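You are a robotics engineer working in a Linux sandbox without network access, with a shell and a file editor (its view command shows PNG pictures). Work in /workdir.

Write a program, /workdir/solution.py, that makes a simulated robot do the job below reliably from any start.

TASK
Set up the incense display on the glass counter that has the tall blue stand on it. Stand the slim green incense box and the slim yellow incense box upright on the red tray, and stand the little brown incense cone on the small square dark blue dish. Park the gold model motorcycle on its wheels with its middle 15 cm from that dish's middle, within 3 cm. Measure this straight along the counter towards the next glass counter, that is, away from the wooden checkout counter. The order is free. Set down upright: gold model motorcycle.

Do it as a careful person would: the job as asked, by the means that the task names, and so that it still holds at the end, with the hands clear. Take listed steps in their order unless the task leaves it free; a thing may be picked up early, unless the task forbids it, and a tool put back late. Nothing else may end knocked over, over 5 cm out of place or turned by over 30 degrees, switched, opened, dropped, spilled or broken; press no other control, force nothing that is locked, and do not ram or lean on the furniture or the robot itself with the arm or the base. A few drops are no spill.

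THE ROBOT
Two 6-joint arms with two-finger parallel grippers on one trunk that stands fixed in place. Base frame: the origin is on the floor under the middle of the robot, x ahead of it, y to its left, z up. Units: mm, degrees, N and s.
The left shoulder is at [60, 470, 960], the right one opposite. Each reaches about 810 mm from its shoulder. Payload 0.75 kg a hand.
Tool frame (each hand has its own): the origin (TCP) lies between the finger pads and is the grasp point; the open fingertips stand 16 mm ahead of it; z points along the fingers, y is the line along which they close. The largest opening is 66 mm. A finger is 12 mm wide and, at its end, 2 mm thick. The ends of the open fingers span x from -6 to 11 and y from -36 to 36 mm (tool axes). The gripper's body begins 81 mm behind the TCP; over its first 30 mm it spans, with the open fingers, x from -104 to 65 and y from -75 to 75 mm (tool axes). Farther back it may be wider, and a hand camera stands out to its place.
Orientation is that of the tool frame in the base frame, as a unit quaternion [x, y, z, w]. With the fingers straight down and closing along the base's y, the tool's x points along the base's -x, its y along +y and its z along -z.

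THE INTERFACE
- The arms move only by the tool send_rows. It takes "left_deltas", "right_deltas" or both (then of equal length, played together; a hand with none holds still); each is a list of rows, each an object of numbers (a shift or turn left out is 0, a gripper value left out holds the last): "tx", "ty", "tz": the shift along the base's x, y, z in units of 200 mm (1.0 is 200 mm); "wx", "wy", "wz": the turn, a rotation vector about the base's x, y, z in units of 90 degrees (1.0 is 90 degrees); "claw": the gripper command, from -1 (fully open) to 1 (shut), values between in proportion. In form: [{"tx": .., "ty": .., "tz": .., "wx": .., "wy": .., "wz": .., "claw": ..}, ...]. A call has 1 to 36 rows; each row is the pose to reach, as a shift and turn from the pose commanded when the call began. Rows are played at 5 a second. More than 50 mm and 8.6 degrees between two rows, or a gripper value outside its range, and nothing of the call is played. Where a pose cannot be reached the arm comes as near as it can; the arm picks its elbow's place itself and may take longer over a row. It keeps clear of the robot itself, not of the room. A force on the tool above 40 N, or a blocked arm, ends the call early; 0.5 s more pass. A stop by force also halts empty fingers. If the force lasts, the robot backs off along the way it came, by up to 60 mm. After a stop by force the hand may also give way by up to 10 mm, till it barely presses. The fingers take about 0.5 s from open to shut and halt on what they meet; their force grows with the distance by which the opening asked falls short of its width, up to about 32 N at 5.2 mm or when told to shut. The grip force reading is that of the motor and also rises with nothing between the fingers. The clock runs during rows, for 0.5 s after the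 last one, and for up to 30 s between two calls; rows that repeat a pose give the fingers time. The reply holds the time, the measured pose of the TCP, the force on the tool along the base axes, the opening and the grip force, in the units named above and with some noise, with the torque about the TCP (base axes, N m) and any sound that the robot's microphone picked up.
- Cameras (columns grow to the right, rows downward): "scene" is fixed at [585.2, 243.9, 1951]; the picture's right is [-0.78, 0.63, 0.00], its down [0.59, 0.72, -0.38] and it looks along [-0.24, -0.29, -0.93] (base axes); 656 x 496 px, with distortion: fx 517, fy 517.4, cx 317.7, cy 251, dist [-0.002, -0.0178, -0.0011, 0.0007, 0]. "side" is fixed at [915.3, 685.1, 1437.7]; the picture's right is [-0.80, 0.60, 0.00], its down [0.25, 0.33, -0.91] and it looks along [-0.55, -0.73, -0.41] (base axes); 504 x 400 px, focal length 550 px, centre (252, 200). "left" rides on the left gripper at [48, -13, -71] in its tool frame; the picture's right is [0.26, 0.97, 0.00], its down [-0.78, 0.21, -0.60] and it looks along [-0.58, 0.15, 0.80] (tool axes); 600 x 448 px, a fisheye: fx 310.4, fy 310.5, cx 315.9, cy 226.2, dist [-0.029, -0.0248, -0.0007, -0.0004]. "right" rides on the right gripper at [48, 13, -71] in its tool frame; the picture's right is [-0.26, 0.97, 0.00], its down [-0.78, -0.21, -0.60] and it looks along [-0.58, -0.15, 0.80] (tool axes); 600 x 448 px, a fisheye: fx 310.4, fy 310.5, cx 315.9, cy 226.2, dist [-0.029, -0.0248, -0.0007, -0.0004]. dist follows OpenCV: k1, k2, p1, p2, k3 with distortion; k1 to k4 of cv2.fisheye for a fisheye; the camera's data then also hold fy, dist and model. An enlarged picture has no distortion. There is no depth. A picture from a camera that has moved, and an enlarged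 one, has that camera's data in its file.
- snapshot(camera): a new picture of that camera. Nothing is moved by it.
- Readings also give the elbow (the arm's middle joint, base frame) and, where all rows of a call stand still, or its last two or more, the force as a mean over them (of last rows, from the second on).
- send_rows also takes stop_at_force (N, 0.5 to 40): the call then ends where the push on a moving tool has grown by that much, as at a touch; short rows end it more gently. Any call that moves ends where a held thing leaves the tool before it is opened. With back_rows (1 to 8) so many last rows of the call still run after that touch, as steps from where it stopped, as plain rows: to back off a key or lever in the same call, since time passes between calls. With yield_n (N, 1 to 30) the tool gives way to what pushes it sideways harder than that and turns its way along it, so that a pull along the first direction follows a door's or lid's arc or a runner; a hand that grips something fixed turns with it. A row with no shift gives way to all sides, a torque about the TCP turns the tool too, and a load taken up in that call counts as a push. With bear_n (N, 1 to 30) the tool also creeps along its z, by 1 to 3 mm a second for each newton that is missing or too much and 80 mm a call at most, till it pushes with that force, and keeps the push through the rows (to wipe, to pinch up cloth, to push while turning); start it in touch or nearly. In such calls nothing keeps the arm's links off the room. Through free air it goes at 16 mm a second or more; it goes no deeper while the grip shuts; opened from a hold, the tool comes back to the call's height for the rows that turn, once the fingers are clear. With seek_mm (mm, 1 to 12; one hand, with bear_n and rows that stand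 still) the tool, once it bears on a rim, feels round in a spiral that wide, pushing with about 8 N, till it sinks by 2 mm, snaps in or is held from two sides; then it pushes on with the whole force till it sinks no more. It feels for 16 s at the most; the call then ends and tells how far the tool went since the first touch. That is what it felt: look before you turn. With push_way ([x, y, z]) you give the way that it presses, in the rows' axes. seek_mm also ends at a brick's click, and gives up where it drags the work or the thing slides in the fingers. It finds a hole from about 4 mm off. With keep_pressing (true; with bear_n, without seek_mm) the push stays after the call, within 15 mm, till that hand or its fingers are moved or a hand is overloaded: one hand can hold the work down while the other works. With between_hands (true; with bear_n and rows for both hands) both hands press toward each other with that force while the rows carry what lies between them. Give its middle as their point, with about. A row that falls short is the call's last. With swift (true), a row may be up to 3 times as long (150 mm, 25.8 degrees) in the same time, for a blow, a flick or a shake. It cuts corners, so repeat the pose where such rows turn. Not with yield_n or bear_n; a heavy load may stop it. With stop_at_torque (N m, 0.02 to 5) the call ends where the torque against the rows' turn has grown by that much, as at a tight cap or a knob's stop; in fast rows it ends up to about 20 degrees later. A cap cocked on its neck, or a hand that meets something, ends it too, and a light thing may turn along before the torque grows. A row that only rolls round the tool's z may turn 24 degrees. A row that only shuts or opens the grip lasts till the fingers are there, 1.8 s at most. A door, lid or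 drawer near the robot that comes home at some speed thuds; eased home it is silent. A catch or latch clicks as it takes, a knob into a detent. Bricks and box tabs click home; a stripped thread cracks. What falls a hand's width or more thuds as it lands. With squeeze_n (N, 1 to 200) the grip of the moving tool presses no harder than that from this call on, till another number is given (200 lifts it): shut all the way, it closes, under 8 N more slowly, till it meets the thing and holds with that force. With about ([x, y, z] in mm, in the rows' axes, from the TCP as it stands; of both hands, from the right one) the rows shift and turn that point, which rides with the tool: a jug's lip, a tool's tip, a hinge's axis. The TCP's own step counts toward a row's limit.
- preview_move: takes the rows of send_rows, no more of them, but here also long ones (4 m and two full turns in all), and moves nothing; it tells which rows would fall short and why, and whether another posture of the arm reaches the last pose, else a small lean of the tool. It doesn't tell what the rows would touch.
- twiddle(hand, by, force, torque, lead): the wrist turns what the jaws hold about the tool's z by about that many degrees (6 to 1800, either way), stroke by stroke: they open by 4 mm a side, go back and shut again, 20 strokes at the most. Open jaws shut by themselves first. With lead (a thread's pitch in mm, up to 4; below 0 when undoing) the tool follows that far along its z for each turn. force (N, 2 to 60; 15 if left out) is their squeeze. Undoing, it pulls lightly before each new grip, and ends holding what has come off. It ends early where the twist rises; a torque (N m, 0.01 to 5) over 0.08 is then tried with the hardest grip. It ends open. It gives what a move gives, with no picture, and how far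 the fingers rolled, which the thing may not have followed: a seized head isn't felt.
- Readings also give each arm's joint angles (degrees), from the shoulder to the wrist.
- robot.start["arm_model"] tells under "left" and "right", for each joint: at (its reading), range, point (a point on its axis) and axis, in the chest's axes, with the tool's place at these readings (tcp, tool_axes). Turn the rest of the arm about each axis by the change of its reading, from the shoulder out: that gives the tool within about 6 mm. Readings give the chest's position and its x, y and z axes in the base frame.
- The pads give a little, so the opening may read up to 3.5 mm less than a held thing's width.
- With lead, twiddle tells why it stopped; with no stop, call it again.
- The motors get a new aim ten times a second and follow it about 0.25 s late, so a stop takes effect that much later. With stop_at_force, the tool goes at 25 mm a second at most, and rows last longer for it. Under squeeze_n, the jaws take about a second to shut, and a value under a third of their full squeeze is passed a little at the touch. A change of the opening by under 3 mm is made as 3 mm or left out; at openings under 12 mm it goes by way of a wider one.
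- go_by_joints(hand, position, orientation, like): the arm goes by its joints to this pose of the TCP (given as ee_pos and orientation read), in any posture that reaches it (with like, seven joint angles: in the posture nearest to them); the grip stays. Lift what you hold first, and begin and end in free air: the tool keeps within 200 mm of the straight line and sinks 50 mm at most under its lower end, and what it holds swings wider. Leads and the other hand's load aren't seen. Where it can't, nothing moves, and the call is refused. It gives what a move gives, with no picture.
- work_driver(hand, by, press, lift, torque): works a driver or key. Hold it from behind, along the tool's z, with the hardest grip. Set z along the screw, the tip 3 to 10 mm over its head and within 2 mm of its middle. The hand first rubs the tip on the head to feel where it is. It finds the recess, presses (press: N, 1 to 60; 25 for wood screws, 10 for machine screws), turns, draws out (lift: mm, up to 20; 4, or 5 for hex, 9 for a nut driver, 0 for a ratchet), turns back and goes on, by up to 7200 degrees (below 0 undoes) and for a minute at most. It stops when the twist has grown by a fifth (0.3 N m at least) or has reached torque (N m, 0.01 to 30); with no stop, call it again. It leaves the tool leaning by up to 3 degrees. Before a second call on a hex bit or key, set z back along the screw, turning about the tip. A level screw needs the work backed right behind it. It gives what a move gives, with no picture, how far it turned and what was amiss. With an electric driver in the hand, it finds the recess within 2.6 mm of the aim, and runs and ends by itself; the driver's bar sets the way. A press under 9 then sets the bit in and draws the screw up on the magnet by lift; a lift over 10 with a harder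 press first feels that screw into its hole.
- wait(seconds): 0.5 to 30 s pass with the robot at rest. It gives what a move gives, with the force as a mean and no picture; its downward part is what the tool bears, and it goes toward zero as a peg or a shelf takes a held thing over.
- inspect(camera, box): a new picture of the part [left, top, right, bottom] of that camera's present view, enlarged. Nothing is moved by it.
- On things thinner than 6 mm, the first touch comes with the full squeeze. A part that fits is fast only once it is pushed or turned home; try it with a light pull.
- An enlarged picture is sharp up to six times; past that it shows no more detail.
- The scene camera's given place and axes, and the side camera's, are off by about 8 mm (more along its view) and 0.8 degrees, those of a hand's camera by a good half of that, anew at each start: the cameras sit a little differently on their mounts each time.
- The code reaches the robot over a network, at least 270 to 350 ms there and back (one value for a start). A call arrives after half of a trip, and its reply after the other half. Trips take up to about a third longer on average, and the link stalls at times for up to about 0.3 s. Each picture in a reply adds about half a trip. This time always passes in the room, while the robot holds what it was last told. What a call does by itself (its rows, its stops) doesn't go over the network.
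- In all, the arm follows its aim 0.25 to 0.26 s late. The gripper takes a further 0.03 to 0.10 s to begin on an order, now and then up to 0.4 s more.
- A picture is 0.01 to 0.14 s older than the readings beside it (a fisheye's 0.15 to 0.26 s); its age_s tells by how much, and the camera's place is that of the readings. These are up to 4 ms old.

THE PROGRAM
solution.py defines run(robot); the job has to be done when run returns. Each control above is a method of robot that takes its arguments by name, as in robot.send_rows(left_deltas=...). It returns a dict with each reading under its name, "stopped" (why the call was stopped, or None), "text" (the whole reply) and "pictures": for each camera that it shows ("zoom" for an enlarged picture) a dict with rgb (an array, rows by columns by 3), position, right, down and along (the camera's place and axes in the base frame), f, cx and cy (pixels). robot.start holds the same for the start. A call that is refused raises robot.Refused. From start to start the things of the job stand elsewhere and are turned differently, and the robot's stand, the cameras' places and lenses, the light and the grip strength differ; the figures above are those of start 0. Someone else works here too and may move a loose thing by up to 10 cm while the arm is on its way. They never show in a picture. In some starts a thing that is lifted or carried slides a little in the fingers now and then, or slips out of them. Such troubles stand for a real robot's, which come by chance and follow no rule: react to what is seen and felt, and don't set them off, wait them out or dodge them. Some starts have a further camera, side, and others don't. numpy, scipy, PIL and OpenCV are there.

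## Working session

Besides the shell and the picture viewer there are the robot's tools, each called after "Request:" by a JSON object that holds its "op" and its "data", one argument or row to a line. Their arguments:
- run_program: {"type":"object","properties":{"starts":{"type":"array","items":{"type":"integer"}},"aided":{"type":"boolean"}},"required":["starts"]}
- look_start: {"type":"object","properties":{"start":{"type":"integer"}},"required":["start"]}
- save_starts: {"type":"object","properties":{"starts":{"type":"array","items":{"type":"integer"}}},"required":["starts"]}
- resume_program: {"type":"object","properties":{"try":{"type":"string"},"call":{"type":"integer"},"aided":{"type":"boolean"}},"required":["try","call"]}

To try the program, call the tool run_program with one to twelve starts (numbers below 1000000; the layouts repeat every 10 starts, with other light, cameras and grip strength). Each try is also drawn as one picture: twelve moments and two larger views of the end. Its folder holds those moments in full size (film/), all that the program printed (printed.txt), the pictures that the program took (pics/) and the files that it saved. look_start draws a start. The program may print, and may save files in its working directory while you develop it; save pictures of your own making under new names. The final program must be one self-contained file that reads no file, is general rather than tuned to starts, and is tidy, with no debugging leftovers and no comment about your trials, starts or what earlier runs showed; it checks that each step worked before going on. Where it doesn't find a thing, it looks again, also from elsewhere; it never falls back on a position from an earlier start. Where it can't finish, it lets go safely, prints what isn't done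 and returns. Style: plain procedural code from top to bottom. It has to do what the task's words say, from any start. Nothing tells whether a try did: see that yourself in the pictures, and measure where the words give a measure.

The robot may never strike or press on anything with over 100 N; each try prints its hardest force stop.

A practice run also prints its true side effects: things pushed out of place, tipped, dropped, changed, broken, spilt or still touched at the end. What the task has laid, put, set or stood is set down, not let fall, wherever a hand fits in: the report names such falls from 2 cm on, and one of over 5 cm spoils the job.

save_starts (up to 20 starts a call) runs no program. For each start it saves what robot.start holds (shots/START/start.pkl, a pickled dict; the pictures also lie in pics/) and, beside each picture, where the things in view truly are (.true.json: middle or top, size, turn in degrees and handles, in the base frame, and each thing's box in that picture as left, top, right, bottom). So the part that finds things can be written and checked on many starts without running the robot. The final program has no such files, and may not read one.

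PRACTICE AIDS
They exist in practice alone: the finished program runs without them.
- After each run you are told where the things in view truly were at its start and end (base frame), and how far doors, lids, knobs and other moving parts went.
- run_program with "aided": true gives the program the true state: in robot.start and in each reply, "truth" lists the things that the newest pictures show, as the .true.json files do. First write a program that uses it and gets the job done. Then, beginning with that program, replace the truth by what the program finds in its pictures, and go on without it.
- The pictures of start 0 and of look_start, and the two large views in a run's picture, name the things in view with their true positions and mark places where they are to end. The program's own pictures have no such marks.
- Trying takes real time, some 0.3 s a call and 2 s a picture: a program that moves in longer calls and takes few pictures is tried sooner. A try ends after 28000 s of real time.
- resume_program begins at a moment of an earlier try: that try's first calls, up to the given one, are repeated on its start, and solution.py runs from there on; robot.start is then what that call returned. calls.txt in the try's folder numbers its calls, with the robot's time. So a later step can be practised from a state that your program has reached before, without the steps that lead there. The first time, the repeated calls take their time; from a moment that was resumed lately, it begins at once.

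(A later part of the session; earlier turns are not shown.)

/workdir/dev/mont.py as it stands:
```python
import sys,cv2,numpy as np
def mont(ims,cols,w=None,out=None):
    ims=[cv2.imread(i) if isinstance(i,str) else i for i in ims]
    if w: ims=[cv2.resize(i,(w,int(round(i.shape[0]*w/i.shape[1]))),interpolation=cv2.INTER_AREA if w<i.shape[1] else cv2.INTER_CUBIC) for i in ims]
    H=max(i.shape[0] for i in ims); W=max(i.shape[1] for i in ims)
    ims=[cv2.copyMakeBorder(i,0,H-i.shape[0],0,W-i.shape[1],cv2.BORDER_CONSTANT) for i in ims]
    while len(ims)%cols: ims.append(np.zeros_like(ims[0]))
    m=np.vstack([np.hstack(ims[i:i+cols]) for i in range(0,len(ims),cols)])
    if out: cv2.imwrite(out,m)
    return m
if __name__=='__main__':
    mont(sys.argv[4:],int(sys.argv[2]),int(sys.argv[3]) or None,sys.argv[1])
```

View /workdir/runs/008_start0/film.png

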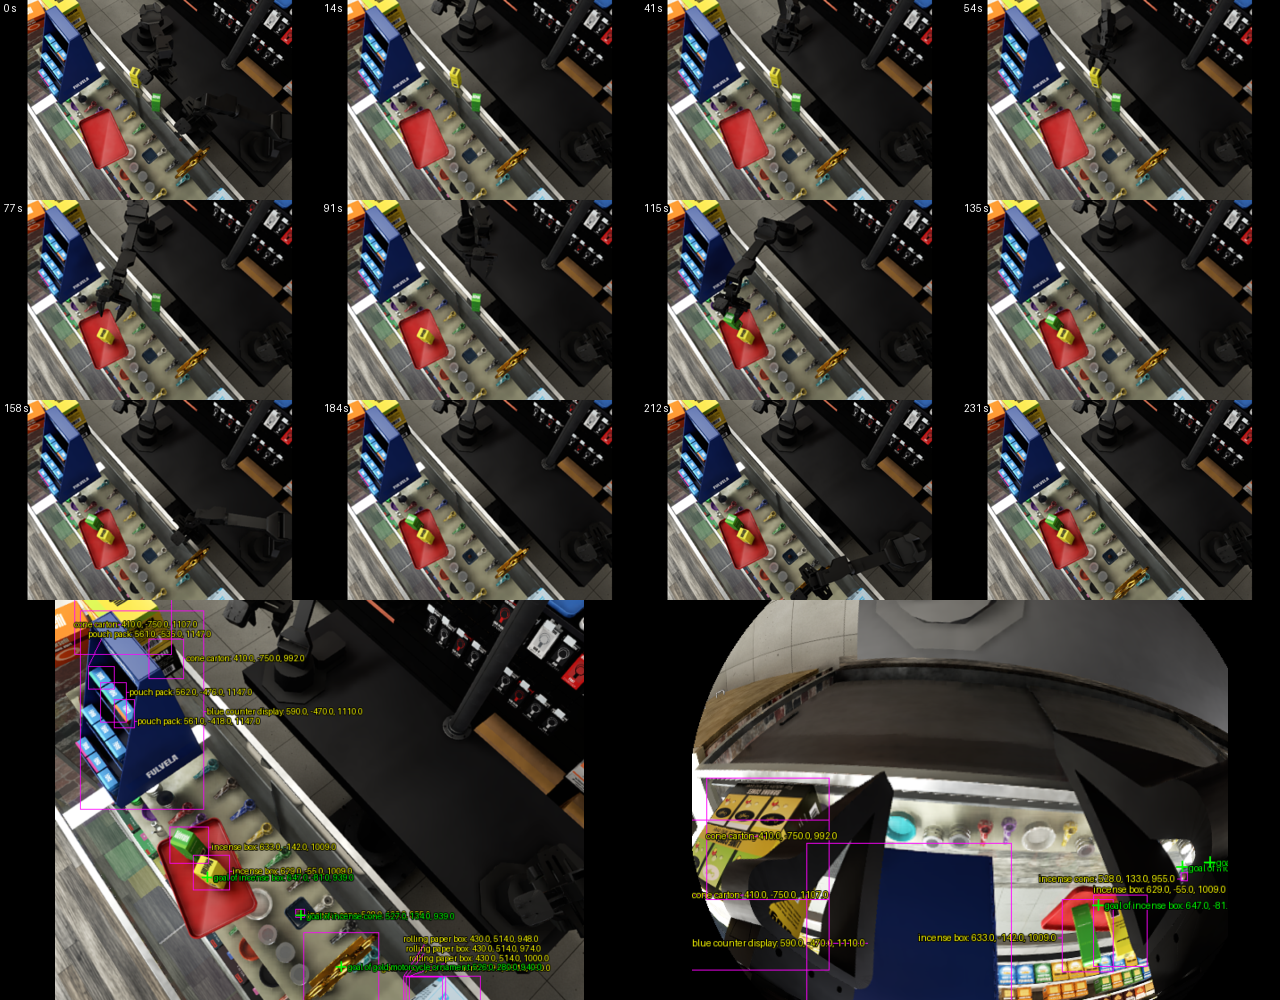

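```bash
cd /workdir/runs/008_start0 && ls | head -60 | tr '\n' ' '; wc log.txt; head -130 log.txt | cut -c1-130
```

```text
calls.pkl calls.txt film film.png log.txt o003_scene.jpg o014_side.jpg o017_right.jpg o020_left.jpg o023_right.jpg o024_scene.jpg o026_right.jpg o028_right.jpg o032_right.jpg o034_right.jpg o035_scene.jpg o037_right.jpg o044_scene.jpg o046_right.jpg o047_scene.jpg o049_right.jpg o051_right.jpg o055_right.jpg o057_right.jpg o058_scene.jpg o060_right.jpg o067_scene.jpg o069_left.jpg o070_scene.jpg o072_left.jpg o075_left.jpg o079_left.jpg o081_left.jpg o082_scene.jpg o084_left.jpg o091_scene.jpg o093_left.jpg o094_scene.jpg o096_left.jpg o099_left.jpg o103_left.jpg o105_left.jpg o106_scene.jpg o108_left.jpg o115_scene.jpg pics printed.txt solution.py   315  3292 20415 log.txt
   2    8.6 LOOK_AROUND
   3    8.6   study scene 
   3    8.6   search scene stand moved [ 591.9 -478.8  935. ] e[ 1.9 -8.7 -0. ] y-90 t0/0
   3    8.6   search scene tray moved [648. -81. 935.] 
   4    8.6   search scene dish moved [529.  128.7 935. ] 
   5    8.6   search scene green box moved [349.9 -38.  935. ] e[ 3.9 -1.   0. ] y1 t0/0
   7    8.6   search scene yellow box missing  
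  12    8.6   search scene cone moved [363.5 165.8 935. ] e[ 3.5 -1.2  0. ] y0 t0/0
  13    8.6   search scene motorcycle moved [396.3 280.6 935. ] e[ 2.2 -0.4 -0. ] y0 t0/0
  14    8.6   study side 
  14    8.6       stand       seen    m0.90 v0.84 e[ 2.7 -4.  -0.1] y-90 t0/0 
  14    8.6       tray        seen    m0.96 v1.00  
  14    8.6       dish        seen    m0.70 v1.00  
  14    8.6       green box   seen    m0.98 v1.00 e[ 2.5 -1.8  0. ] y0 t0/0 
  14    8.6       cone        seen    m0.91 v1.00 e[ 1.7 -1.2 -0. ] y0 t0/0 
  14    8.6       motorcycle  seen    m0.77 v1.00 e[ 1.5 -1.  -0. ] y0 t0/0 
  15    8.6   search side yellow box moved [ 342.2 -208.6  935. ] e[ 3.2 -0.6  0. ] y-2 t0/0
  17   23.6   study right fingers 0.60
  17   23.6       stand       seen    m0.93 v0.57 e[ 1.7 -4.6  0. ] y-90 t0/0 
  17   23.6       tray        seen    m1.00 v0.42  
  17   23.6       dish        seen    m0.79 v0.30  
  17   23.6       green box   seen    m0.96 v0.89 e[ 1.  -2.3  0.1] y0 t0/0 
  17   23.6       yellow box  seen    m0.78 v1.00 e[ 0.6 -2.4 -0.1] y-1 t0/0 
  20   31.4   study left fingers 0.95
  20   31.4       dish        seen    m0.99 v1.00 e[2.7 0.3 0.4] y0 t0/0 
  20   31.4       green box   seen    m0.78 v0.95 e[ 3.2 -0.6  0.1] y0 t0/0 
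  20   31.4       cone        seen    m0.98 v1.00 e[ 2.8 -0.1  0.1] y0 t0/0 
  20   31.4       motorcycle  seen    m0.68 v1.00 e[ 2.4 -0.  -0. ] y0 t0/0 
  21   35.7 PLAN 1.9 right yellow box hold [ 0.8  0.  -0.6]
  21   35.7 PICK_UP right yellow box
  22   40.4   round right [ 253.5 -255.3 1117.3] miss [ 1.5  1.   1.2  0.2 -0.5 -0.3] w66.0
  23   40.4   study right fingers 0.63
  23   40.4       stand       seen    m0.64 v0.27 e[ 0.7 -4.9  0.1] y-90 t0/0 
  23   40.4       tray        seen    m0.93 v0.56  
  23   40.4       dish        seen    m0.62 v0.49  
  23   40.4       green box   seen    m0.65 v0.99 e[-0.  -1.9 -0. ] y0 t0/0 
  23   40.4       cone        seen    m0.75 v1.00 e[-0.3 -1.   0.2] y0 t0/0 
  23   40.4       motorcycle  missing m0.33 v0.89 e[-0.6 -1.  -0. ] y0 t0/0 
  23   40.4       yellow box  seen    m0.75 v0.78 e[-0.6 -1.5 -0.1] y-2 t0/0 
  24   40.4   study scene 
  24   40.4       stand       seen    m0.84 v1.00 e[ 0.3 -4.6  0.1] y-90 t0/0 
  24   40.4       tray        seen    m0.99 v1.00  
  24   40.4       dish        seen    m0.95 v1.00  
  24   40.4       green box   seen    m0.93 v1.00 e[ 0.1 -1.8 -0. ] y1 t0/0 
  24   40.4       yellow box  seen    m1.00 v1.00 e[-0.6 -2.  -0.1] y-1 t0/0 
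  24   40.4       cone        seen    m1.00 v1.00 e[-0.4 -0.9  0.3] y0 t0/0 
  24   40.4       motorcycle  seen    m0.94 v1.00 e[-0.3 -0.9 -0. ] y0 t0/0 
  25   45.1     straight right miss [-0.8  1.2 -0.3 -0.2  0.1 -0.1]
  25   45.1   exactly right [ 300.3 -230.3 1076.2] miss [-0.8  1.2 -0.3 -0.2  0.1 -0.1]
  26   45.1   study right fingers 0.70
  26   45.1       tray        seen    m0.89 v0.44  
  26   45.1       dish        seen    m0.68 v0.70  
  26   45.1       green box   seen    m0.70 v0.74 e[ 0.1 -2.  -0.1] y1 t0/0 
  26   45.1       cone        seen    m0.84 v1.00 e[-0.5 -1.1  0.2] y0 t0/0 
  26   45.1       motorcycle  missing m0.20 v0.40 e[-0.3 -1.1 -0. ] y0 t0/0 
  26   45.1       yellow box  seen    m0.89 v0.77 e[-0.5 -2.1 -0.1] y-1 t0/0 
  27   48.6     straight right miss [ 1.2 -0.   0.9  0.4 -0.3  0.3]
  27   48.6   exactly right [ 329.  -215.2 1052.8] miss [ 1.2 -0.   0.9  0.4 -0.3  0.3]
  28   48.6   study right fingers 0.87
  28   48.6       tray        seen    m0.87 v0.28 e[ 0.1 -1.3  0. ] y0 t0/0 
  28   48.6       dish        seen    m0.63 v0.83  
  28   48.6       green box   moved   m0.68 v0.65 e[ -6.5 -16.1  -0. ] y9 t0/0 
  28   48.6       cone        seen    m0.85 v1.00 e[-0.4 -1.   0.1] y0 t0/0 
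  28   48.6       yellow box  seen    m0.97 v0.77 e[-0.3 -1.6 -0. ] y-1 t0/0 
  29   50.9     straight right miss [-0.2  0.  -0.8 -0.1  0.1 -0.1]
  29   50.9   exactly right [ 336.3 -210.9 1046.9] miss [-0.2  0.  -0.8 -0.1  0.1 -0.1]
  30   53.9   opening right (0, 8) 39.3
  31   56.4     straight right miss [-0.1  0.1  2.1  0.3 -0.3  0. ]
  31   56.4   exactly right [ 337.  -210.4 1080.1] miss [-0.1  0.1  2.1  0.3 -0.3  0. ]
  32   56.4   study right 
  32   56.4       dish        seen    m0.75 v0.90  
  32   56.4       green box   seen    m0.86 v0.60 e[ -3.9 -11.1  -0.1] y6 t0/0 
  32   56.4       cone        seen    m0.86 v1.00 e[-0.4 -1.3  0.1] y0 t0/0 
  32   56.4       yellow box  seen    m1.00 v0.44 e[ 2.2 -1.8 -0.3] y-1 t0/0 HELD
  32   56.4 PUT_DOWN right yellow box
  33   64.4   round right [ 627.4  -58.6 1079.4] miss [-1.1 -1.2  1.2 -0.1 -0.1 -0. ] w39.3
  34   64.4   study right 
  34   64.4       yellow box  seen    m0.81 v0.44 e[ 2.6 -2.9  1.4] y-1 t1/0 HELD
  35   64.4   study scene 
  35   64.4       stand       seen    m0.83 v1.00  
  35   64.4       tray        seen    m0.98 v0.72 e[-0.3 -1.3  0.1] y0 t0/0 
  35   64.4       dish        seen    m0.89 v1.00 e[-0.1 -1.3  0.4] y0 t0/0 
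  35   64.4       green box   seen    m0.94 v1.00 e[-1.  -4.2 -0.5] y3 t0/0 
  35   64.4       cone        seen    m1.00 v1.00 e[-0.8 -1.4  0.3] y0 t0/0 
  35   64.4       motorcycle  seen    m0.95 v1.00 e[-0.5 -1.3 -0. ] y-0 t0/0 
  36   68.0     straight right miss [ 0.5  0.2  1.9  0.3 -0.6 -0.1]
  36   68.0   exactly right [ 626.8  -58.4 1060.5] miss [ 0.5  0.2  1.9  0.3 -0.6 -0.1]
  37   68.0   study right 
  37   68.0       yellow box  seen    m0.60 v0.43 e[ 1.9 -1.2  3. ] y-1 t0/0 HELD
  38   71.0     straight right miss [-0.9 -0.6 -4.3 -0.6  0.9 -0.3]
  39   72.4     straight right miss [-0.1 -0.  -3.7 -0.1  0.1 -0. ]
  39   72.4 LET_GO right
  40   73.9   opening right (66,) 66.0
  41   77.2     straight right miss [ 0.6 -0.1  0.1 -0.1  0.  -0.1]
  42   78.5   opening right (66,) 66.0
  43   84.8   round right [ 175. -430. 1160.] miss [ 2.1  0.4 -2.8 -0.1  0.4 -0.2] w66.0
  43   84.8 LOOK_AROUND
  44   84.8   study scene 
  44   84.8       stand       seen    m0.84 v1.00 e[ 0.8 -3.5  0.1] y-90 t0/0 
  44   84.8       tray        seen    m0.99 v1.00  
  44   84.8       dish        seen    m0.95 v1.00  
  44   84.8       green box   seen    m0.93 v1.00 e[ 0.  -2.5 -0.5] y3 t0/0 
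  44   84.8       yellow box  seen    m0.93 v1.00 e[ 1.5 -2.7 -0. ] y-1 t0/0 
  44   84.8       cone        seen    m1.00 v1.00 e[-0.3 -0.4  0.3] y0 t0/0 
  44   84.8       motorcycle  seen    m0.97 v1.00 e[ 0.2 -0.2 -0. ] y-0 t0/0 
  44   84.8 PLAN 0.5 right green box hold [ 0.7 -0.  -0.7]
  44   84.8 PICK_UP right green box
  45   91.0   round right [ 287.4  -95.2 1135.9] miss [-0.7  1.3  3.   0.7 -0.6 -0.1] w66.0
  46   91.0   study right fingers 0.93
  46   91.0       tray        seen    m0.97 v0.88 e[-0.5 -0.1  0. ] y0 t0/0 
  46   91.0       yellow box  missing m0.52 v0.38 e[ 1.3 -2.7 -0. ] y-1 t0/0 
  46   91.0       cone        seen    m0.89 v1.00 e[-0.5 -0.1  0.3] y0 t0/0 
  46   91.0       motorcycle  missing m0.41 v0.58 e[ 0.1  0.  -0. ] y-0 t0/0 
  46   91.0       green box   seen    m0.77 v0.91 e[-0.3 -2.1 -0.5] y2 t0/0 
  47   91.0   study scene 
  47   91.0       stand       seen    m0.84 v1.00 e[ 0.4 -3.6  0.1] y-90 t0/0 
  47   91.0       tray        seen    m0.99 v1.00 e[-0.4  0.1  0. ] y0 t0/0 
  47   91.0       dish        seen    m0.94 v1.00 e[ 0.6 -0.   0.4] y0 t0/0 
  47   91.0       green box   seen    m0.93 v1.00 e[-0.1 -2.  -0.5] y2 t0/0 
  47   91.0       yellow box  seen    m0.93 v1.00 e[ 1.3 -2.7 -0. ] y-1 t0/0 
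  47   91.0       cone        seen    m0.99 v1.00 e[-0.5 -0.2  0.3] y0 t0/0 
  47   91.0       motorcycle  seen    m0.95 v1.00 e[ 0.1  0.  -0. ] y-0 t0/0 
  48   96.0     straight right miss [-0.3  0.5 -1.7 -0.3 -0.2  0.2]
  48   96.0   exactly right [ 321.   -62.2 1083.9] miss [-0.3  0.5 -1.7 -0.3 -0.2  0.2]
  49   96.0   study right fingers 0.85
  49   96.0       tray        seen    m0.94 v0.78 e[-0.4  0.1  0. ] y0 t0/0 
  49   96.0       yellow box  missing m0.23 v0.32 e[ 1.3 -2.7 -0. ] y-1 t0/0 
  49   96.0       cone        seen    m0.99 v1.00 e[-0.6 -0.1  0.3] y0 t0/0 
  49   96.0       motorcycle  missing m0.45 v0.47 e[ 0.2  0.1 -0. ] y-0 t0/0 
  49   96.0       green box   seen    m0.74 v0.81 e[-0.3 -1.8 -0.5] y2 t0/0 
```

```bash
cd /workdir/runs/008_start0 && sed -n '131,400p' log.txt | grep -v -E "(stand|tray|box) +seen.*[0-9] $" | grep -v "straight" | awk '$1>66' | cut -c1-120 | grep -v -E "(stand|tray|box) +(seen|missing)"; sed -n '131,400p' log.txt | grep straight | awk '$1>76'; python3 /workdir/dev/mont.py /workdir/v/m.png 3 500 o023_right.jpg o028_right.jpg o037_right.jpg o072_left.jpg o075_left.jpg o084_left.jpg o096_left.jpg o099_left.jpg o108_left.jpg
```

```text
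  67  134.7   study scene 
  67  134.7       dish        seen    m0.95 v1.00  
  67  134.7       cone        seen    m1.00 v1.00 e[-0.8  0.1  0.2] y0 t0/0 
  67  134.7       motorcycle  seen    m0.97 v1.00 e[ 0.   0.4 -0.1] y-0 t0/0 
  67  134.7 PLAN 0.1 left cone hold [ 0.3  0.  -0.9]
  67  134.7 PICK_UP left cone
  68  140.3   round left [ 323.7  164.8 1072.7] miss [-0.  -0.7  0.4 -0.  -0.3  0.2] w66.0
  69  140.3   study left fingers 0.94
  69  140.3       dish        seen    m0.99 v1.00 e[0.5 0.2 0.4] y0 t0/0 
  69  140.3       motorcycle  seen    m0.77 v0.81 e[ 0.   0.2 -0.1] y-0 t0/0 
  69  140.3       cone        seen    m1.00 v1.00 e[-0.6 -0.   0.3] y0 t0/0 
  70  140.3   study scene 
  70  140.3       dish        seen    m0.98 v1.00 e[0.5 0.2 0.4] y-0 t0/0 
  70  140.3       cone        seen    m0.90 v1.00 e[-0.6 -0.1  0.3] y0 t0/0 
  70  140.3       motorcycle  seen    m0.96 v1.00 e[ 0.   0.2 -0.1] y-0 t0/0 
  71  145.2   exactly left [ 345.5  165.9 1006.1] miss [ 0.5 -0.1 -0.4  0.2 -0.3  0. ]
  72  145.2   study left fingers 0.96
  72  145.2       dish        seen    m0.95 v1.00 e[0.6 0.  0.3] y-0 t0/0 
  72  145.2       motorcycle  seen    m0.85 v0.51 e[ 0.1  0.  -0.1] y-0 t0/0 
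  72  145.2       cone        seen    m1.00 v1.00 e[-0.4 -0.2  0.4] y0 t0/0 
  73  147.5   opening left (40,) 40.0
  74  150.0   exactly left [358.1 166.7 968.1] miss [ 0.7  1.7 -1.5  0.1 -0.4  0.2]
  75  150.0   study left fingers 1.00
  75  150.0       dish        seen    m1.00 v0.41 e[ 0.7 -0.1  0.3] y-0 t0/0 
  75  150.0       cone        seen    m0.67 v1.00 e[-0.2 -0.3  0.4] y0 t0/0 
  76  152.2   exactly left [361.3 166.8 958.7] miss [ 1.7  0.9 -0.6  0.3  0.3  0.1]
  77  155.3   opening left (0, 6) 13.9
  78  157.6   exactly left [360.8 166.8 989.8] miss [-2.   1.  -0.3  0.1  0.2  0.2]
  79  157.6   study left 
  79  157.6       motorcycle  seen    m0.85 v0.26 e[ 0.2 -0.1 -0.2] y-0 t0/0 
  79  157.6       cone        seen    m0.63 v0.70 e[ 3.6 -0.1 -5.1] y0 t4/0 HELD
  79  157.6 PUT_DOWN left cone
  80  162.7   round left [525.1 131.  994.1] miss [ 0.8 -0.6 -0.7 -0.1 -0.2 -0. ] w13.9
  81  162.7   study left 
  81  162.7       dish        seen    m0.94 v0.77 e[0.8 0.1 0.3] y-0 t0/0 
  81  162.7       cone        seen    m0.90 v0.63 e[0.7 0.  2.2] y0 t1/3 HELD
  82  162.7   study scene 
  82  162.7       motorcycle  seen    m0.99 v0.75 e[ 0.2  0.1 -0.2] y-0 t0/0 
  83  166.5   exactly left [529.4 129.5 968. ] miss [ 0.5 -0.   0.5  0.3 -0.   0.2]
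  84  166.5   study left 
  84  166.5       dish        seen    m0.94 v0.65 e[0.7 0.3 0.3] y-0 t0/0 
  84  166.5       cone        seen    m0.94 v0.63 e[-1.3  0.7  4. ] y0 t1/3 HELD
  86  171.7 LET_GO left
  87  173.2   opening left (40,) 38.9
  89  178.4   opening left (66,) 65.8
  90  184.4   round left [ 175.  430. 1160.] miss [ 1.   1.1 -0.4  0.2  0.4  0.1] w65.8
  90  184.4 LOOK_AROUND
  91  184.4   study scene 
  91  184.4       dish        moved   m0.91 v1.00  
  91  184.4       cone        seen    m0.98 v1.00 e[ 0.9 -1.7 -0. ] y0 t0/0 
  91  184.4       motorcycle  seen    m0.97 v1.00 e[-0.1 -0.3 -0.2] y-0 t0/0 
  91  184.4 PLAN 0.5 left motorcycle hold [ 0.2  0.  -1. ]
  91  184.4 PICK_UP left motorcycle
  92  189.4   round left [ 373.6  280.7 1113.4] miss [-0.2  0.4 -1.2  0.  -0.1  0.2] w65.8
  93  189.4   study left fingers 0.96
  93  189.4       motorcycle  seen    m0.87 v0.72 e[-0.1 -0.1 -0.2] y-0 t0/0 
  94  189.4   study scene 
  94  189.4       dish        seen    m0.95 v1.00 e[ 0.5 -0.1  0.5] y0 t0/0 
  94  189.4       cone        seen    m1.00 v1.00 e[ 0.8 -1.5 -0. ] y0 t0/0 
  94  189.4       motorcycle  seen    m0.88 v0.54 e[-0.  -0.1 -0.2] y-0 t0/0 
  95  194.3   exactly left [ 388.2  280.9 1044.9] miss [-0.2 -1.6  0.6 -0.  -0.1 -0.1]
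  96  194.3   study left fingers 0.97
  96  194.3       motorcycle  seen    m0.88 v0.64 e[-0.  -0.1 -0.2] y-0 t0/0 
  97  196.3   opening left (62,) 61.9
  98  198.8   exactly left [ 396.6  280.9 1005.8] miss [-0.2  0.8 -1.5  0.1 -0.   0.1]
  99  198.8   study left fingers 0.99
  99  198.8       motorcycle  seen    m0.85 v0.61 e[ 0.  -0.2 -0.2] y-0 t0/0 
 100  201.1   exactly left [398.7 280.8 996. ] miss [ 0.5 -0.4 -0.6  0.1 -0.2  0. ]
 101  202.9   opening left (0, 25) 39.8
 102  205.4   exactly left [ 399.   281.7 1026.9] miss [-0.2 -0.6  4.3 -0.5 -0.4 -0. ]
 103  205.4   study left 
 103  205.4       motorcycle  seen    m0.74 v0.53 e[-1.7 -0.5  0.3] y0 t3/1 HELD
 103  205.4 PUT_DOWN left motorcycle
 104  210.4   round left [ 535.   284.2 1021.7] miss [ 0.4  2.5 -1.2  0.3 -0.   0.2] w39.8
 105  210.4   study left 
 105  210.4       dish        seen    m0.88 v0.64 e[ 0.4 -0.2  0.5] y0 t0/0 
 105  210.4       cone        seen    m1.00 v1.00 e[ 1.1 -1.3 -0. ] y0 t0/0 
 105  210.4       motorcycle  seen    m0.83 v0.54 e[-0.6 -0.8  1.3] y-0 t3/3 HELD
 106  210.4   study scene 
 106  210.4       dish        seen    m0.89 v1.00 e[ 0.4 -0.1  0.5] y0 t0/0 
 106  210.4       cone        seen    m0.79 v1.00 e[ 1.1 -1.4 -0. ] y0 t0/0 
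 107  214.1   exactly left [ 532.4  284.1 1003.7] miss [ 0.  -0.3  2.1  0.2 -0.3  0.1]
 108  214.1   study left 
 108  214.1       dish        seen    m0.90 v0.52 e[ 0.3 -0.2  0.5] y0 t0/0 
 108  214.1       cone        seen    m0.97 v0.37 e[ 1.2 -1.4 -0. ] y0 t0/0 
 108  214.1       motorcycle  seen    m0.76 v0.54 e[-2.6 -0.3  1.1] y0 t0/1 HELD
 110  218.7 LET_GO left
 111  220.2   opening left (62,) 61.7
 113  225.5   opening left (66,) 65.6
 114  230.7   round left [ 175.  430. 1160.] miss [-1.1 -0.  -1.7  0.2  0.2 -0.4] w65.6
 114  230.7 LOOK_AROUND
 115  230.7   study scene 
 115  230.7       dish        seen    m0.91 v1.00  
 115  230.7       cone        seen    m0.91 v1.00 e[ 0.8 -1.5 -0. ] y0 t0/0 
 115  230.7       motorcycle  seen    m0.97 v0.91 e[0.5 0.2 0. ] y0 t0/0 
 115  230.7 PLAN inf None None 
  78  157.6     straight left miss [-2.   1.  -0.3  0.1  0.2  0.2]
  83  166.5     straight left miss [ 0.5 -0.   0.5  0.3 -0.   0.2]
  85  169.7     straight left miss [ 0.2  1.  -5.5  0.2  0.5 -0.2]
  86  171.7     straight left miss [-0.9  0.2 -2.7  0.3  0.2  0. ]
  88  176.5     straight left miss [-0.1 -1.3  6.3 -0.3 -0.6 -0.1]
  95  194.3     straight left miss [-0.2 -1.6  0.6 -0.  -0.1 -0.1]
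  98  198.8     straight left miss [-0.2  0.8 -1.5  0.1 -0.   0.1]
 100  201.1     straight left miss [ 0.5 -0.4 -0.6  0.1 -0.2  0. ]
 102  205.4     straight left miss [-0.2 -0.6  4.3 -0.5 -0.4 -0. ]
 107  214.1     straight left miss [ 0.  -0.3  2.1  0.2 -0.3  0.1]
 109  217.2     straight left miss [ 0.  -0.3 -3.7  0.3  0.5  0.1]
 110  218.7     straight left miss [-0.2  0.3 -2.8 -0.   0.3  0.1]
 112  223.4     straight left miss [-0.7 -0.2 -1.1  0.1  0.4 -0.2]
```

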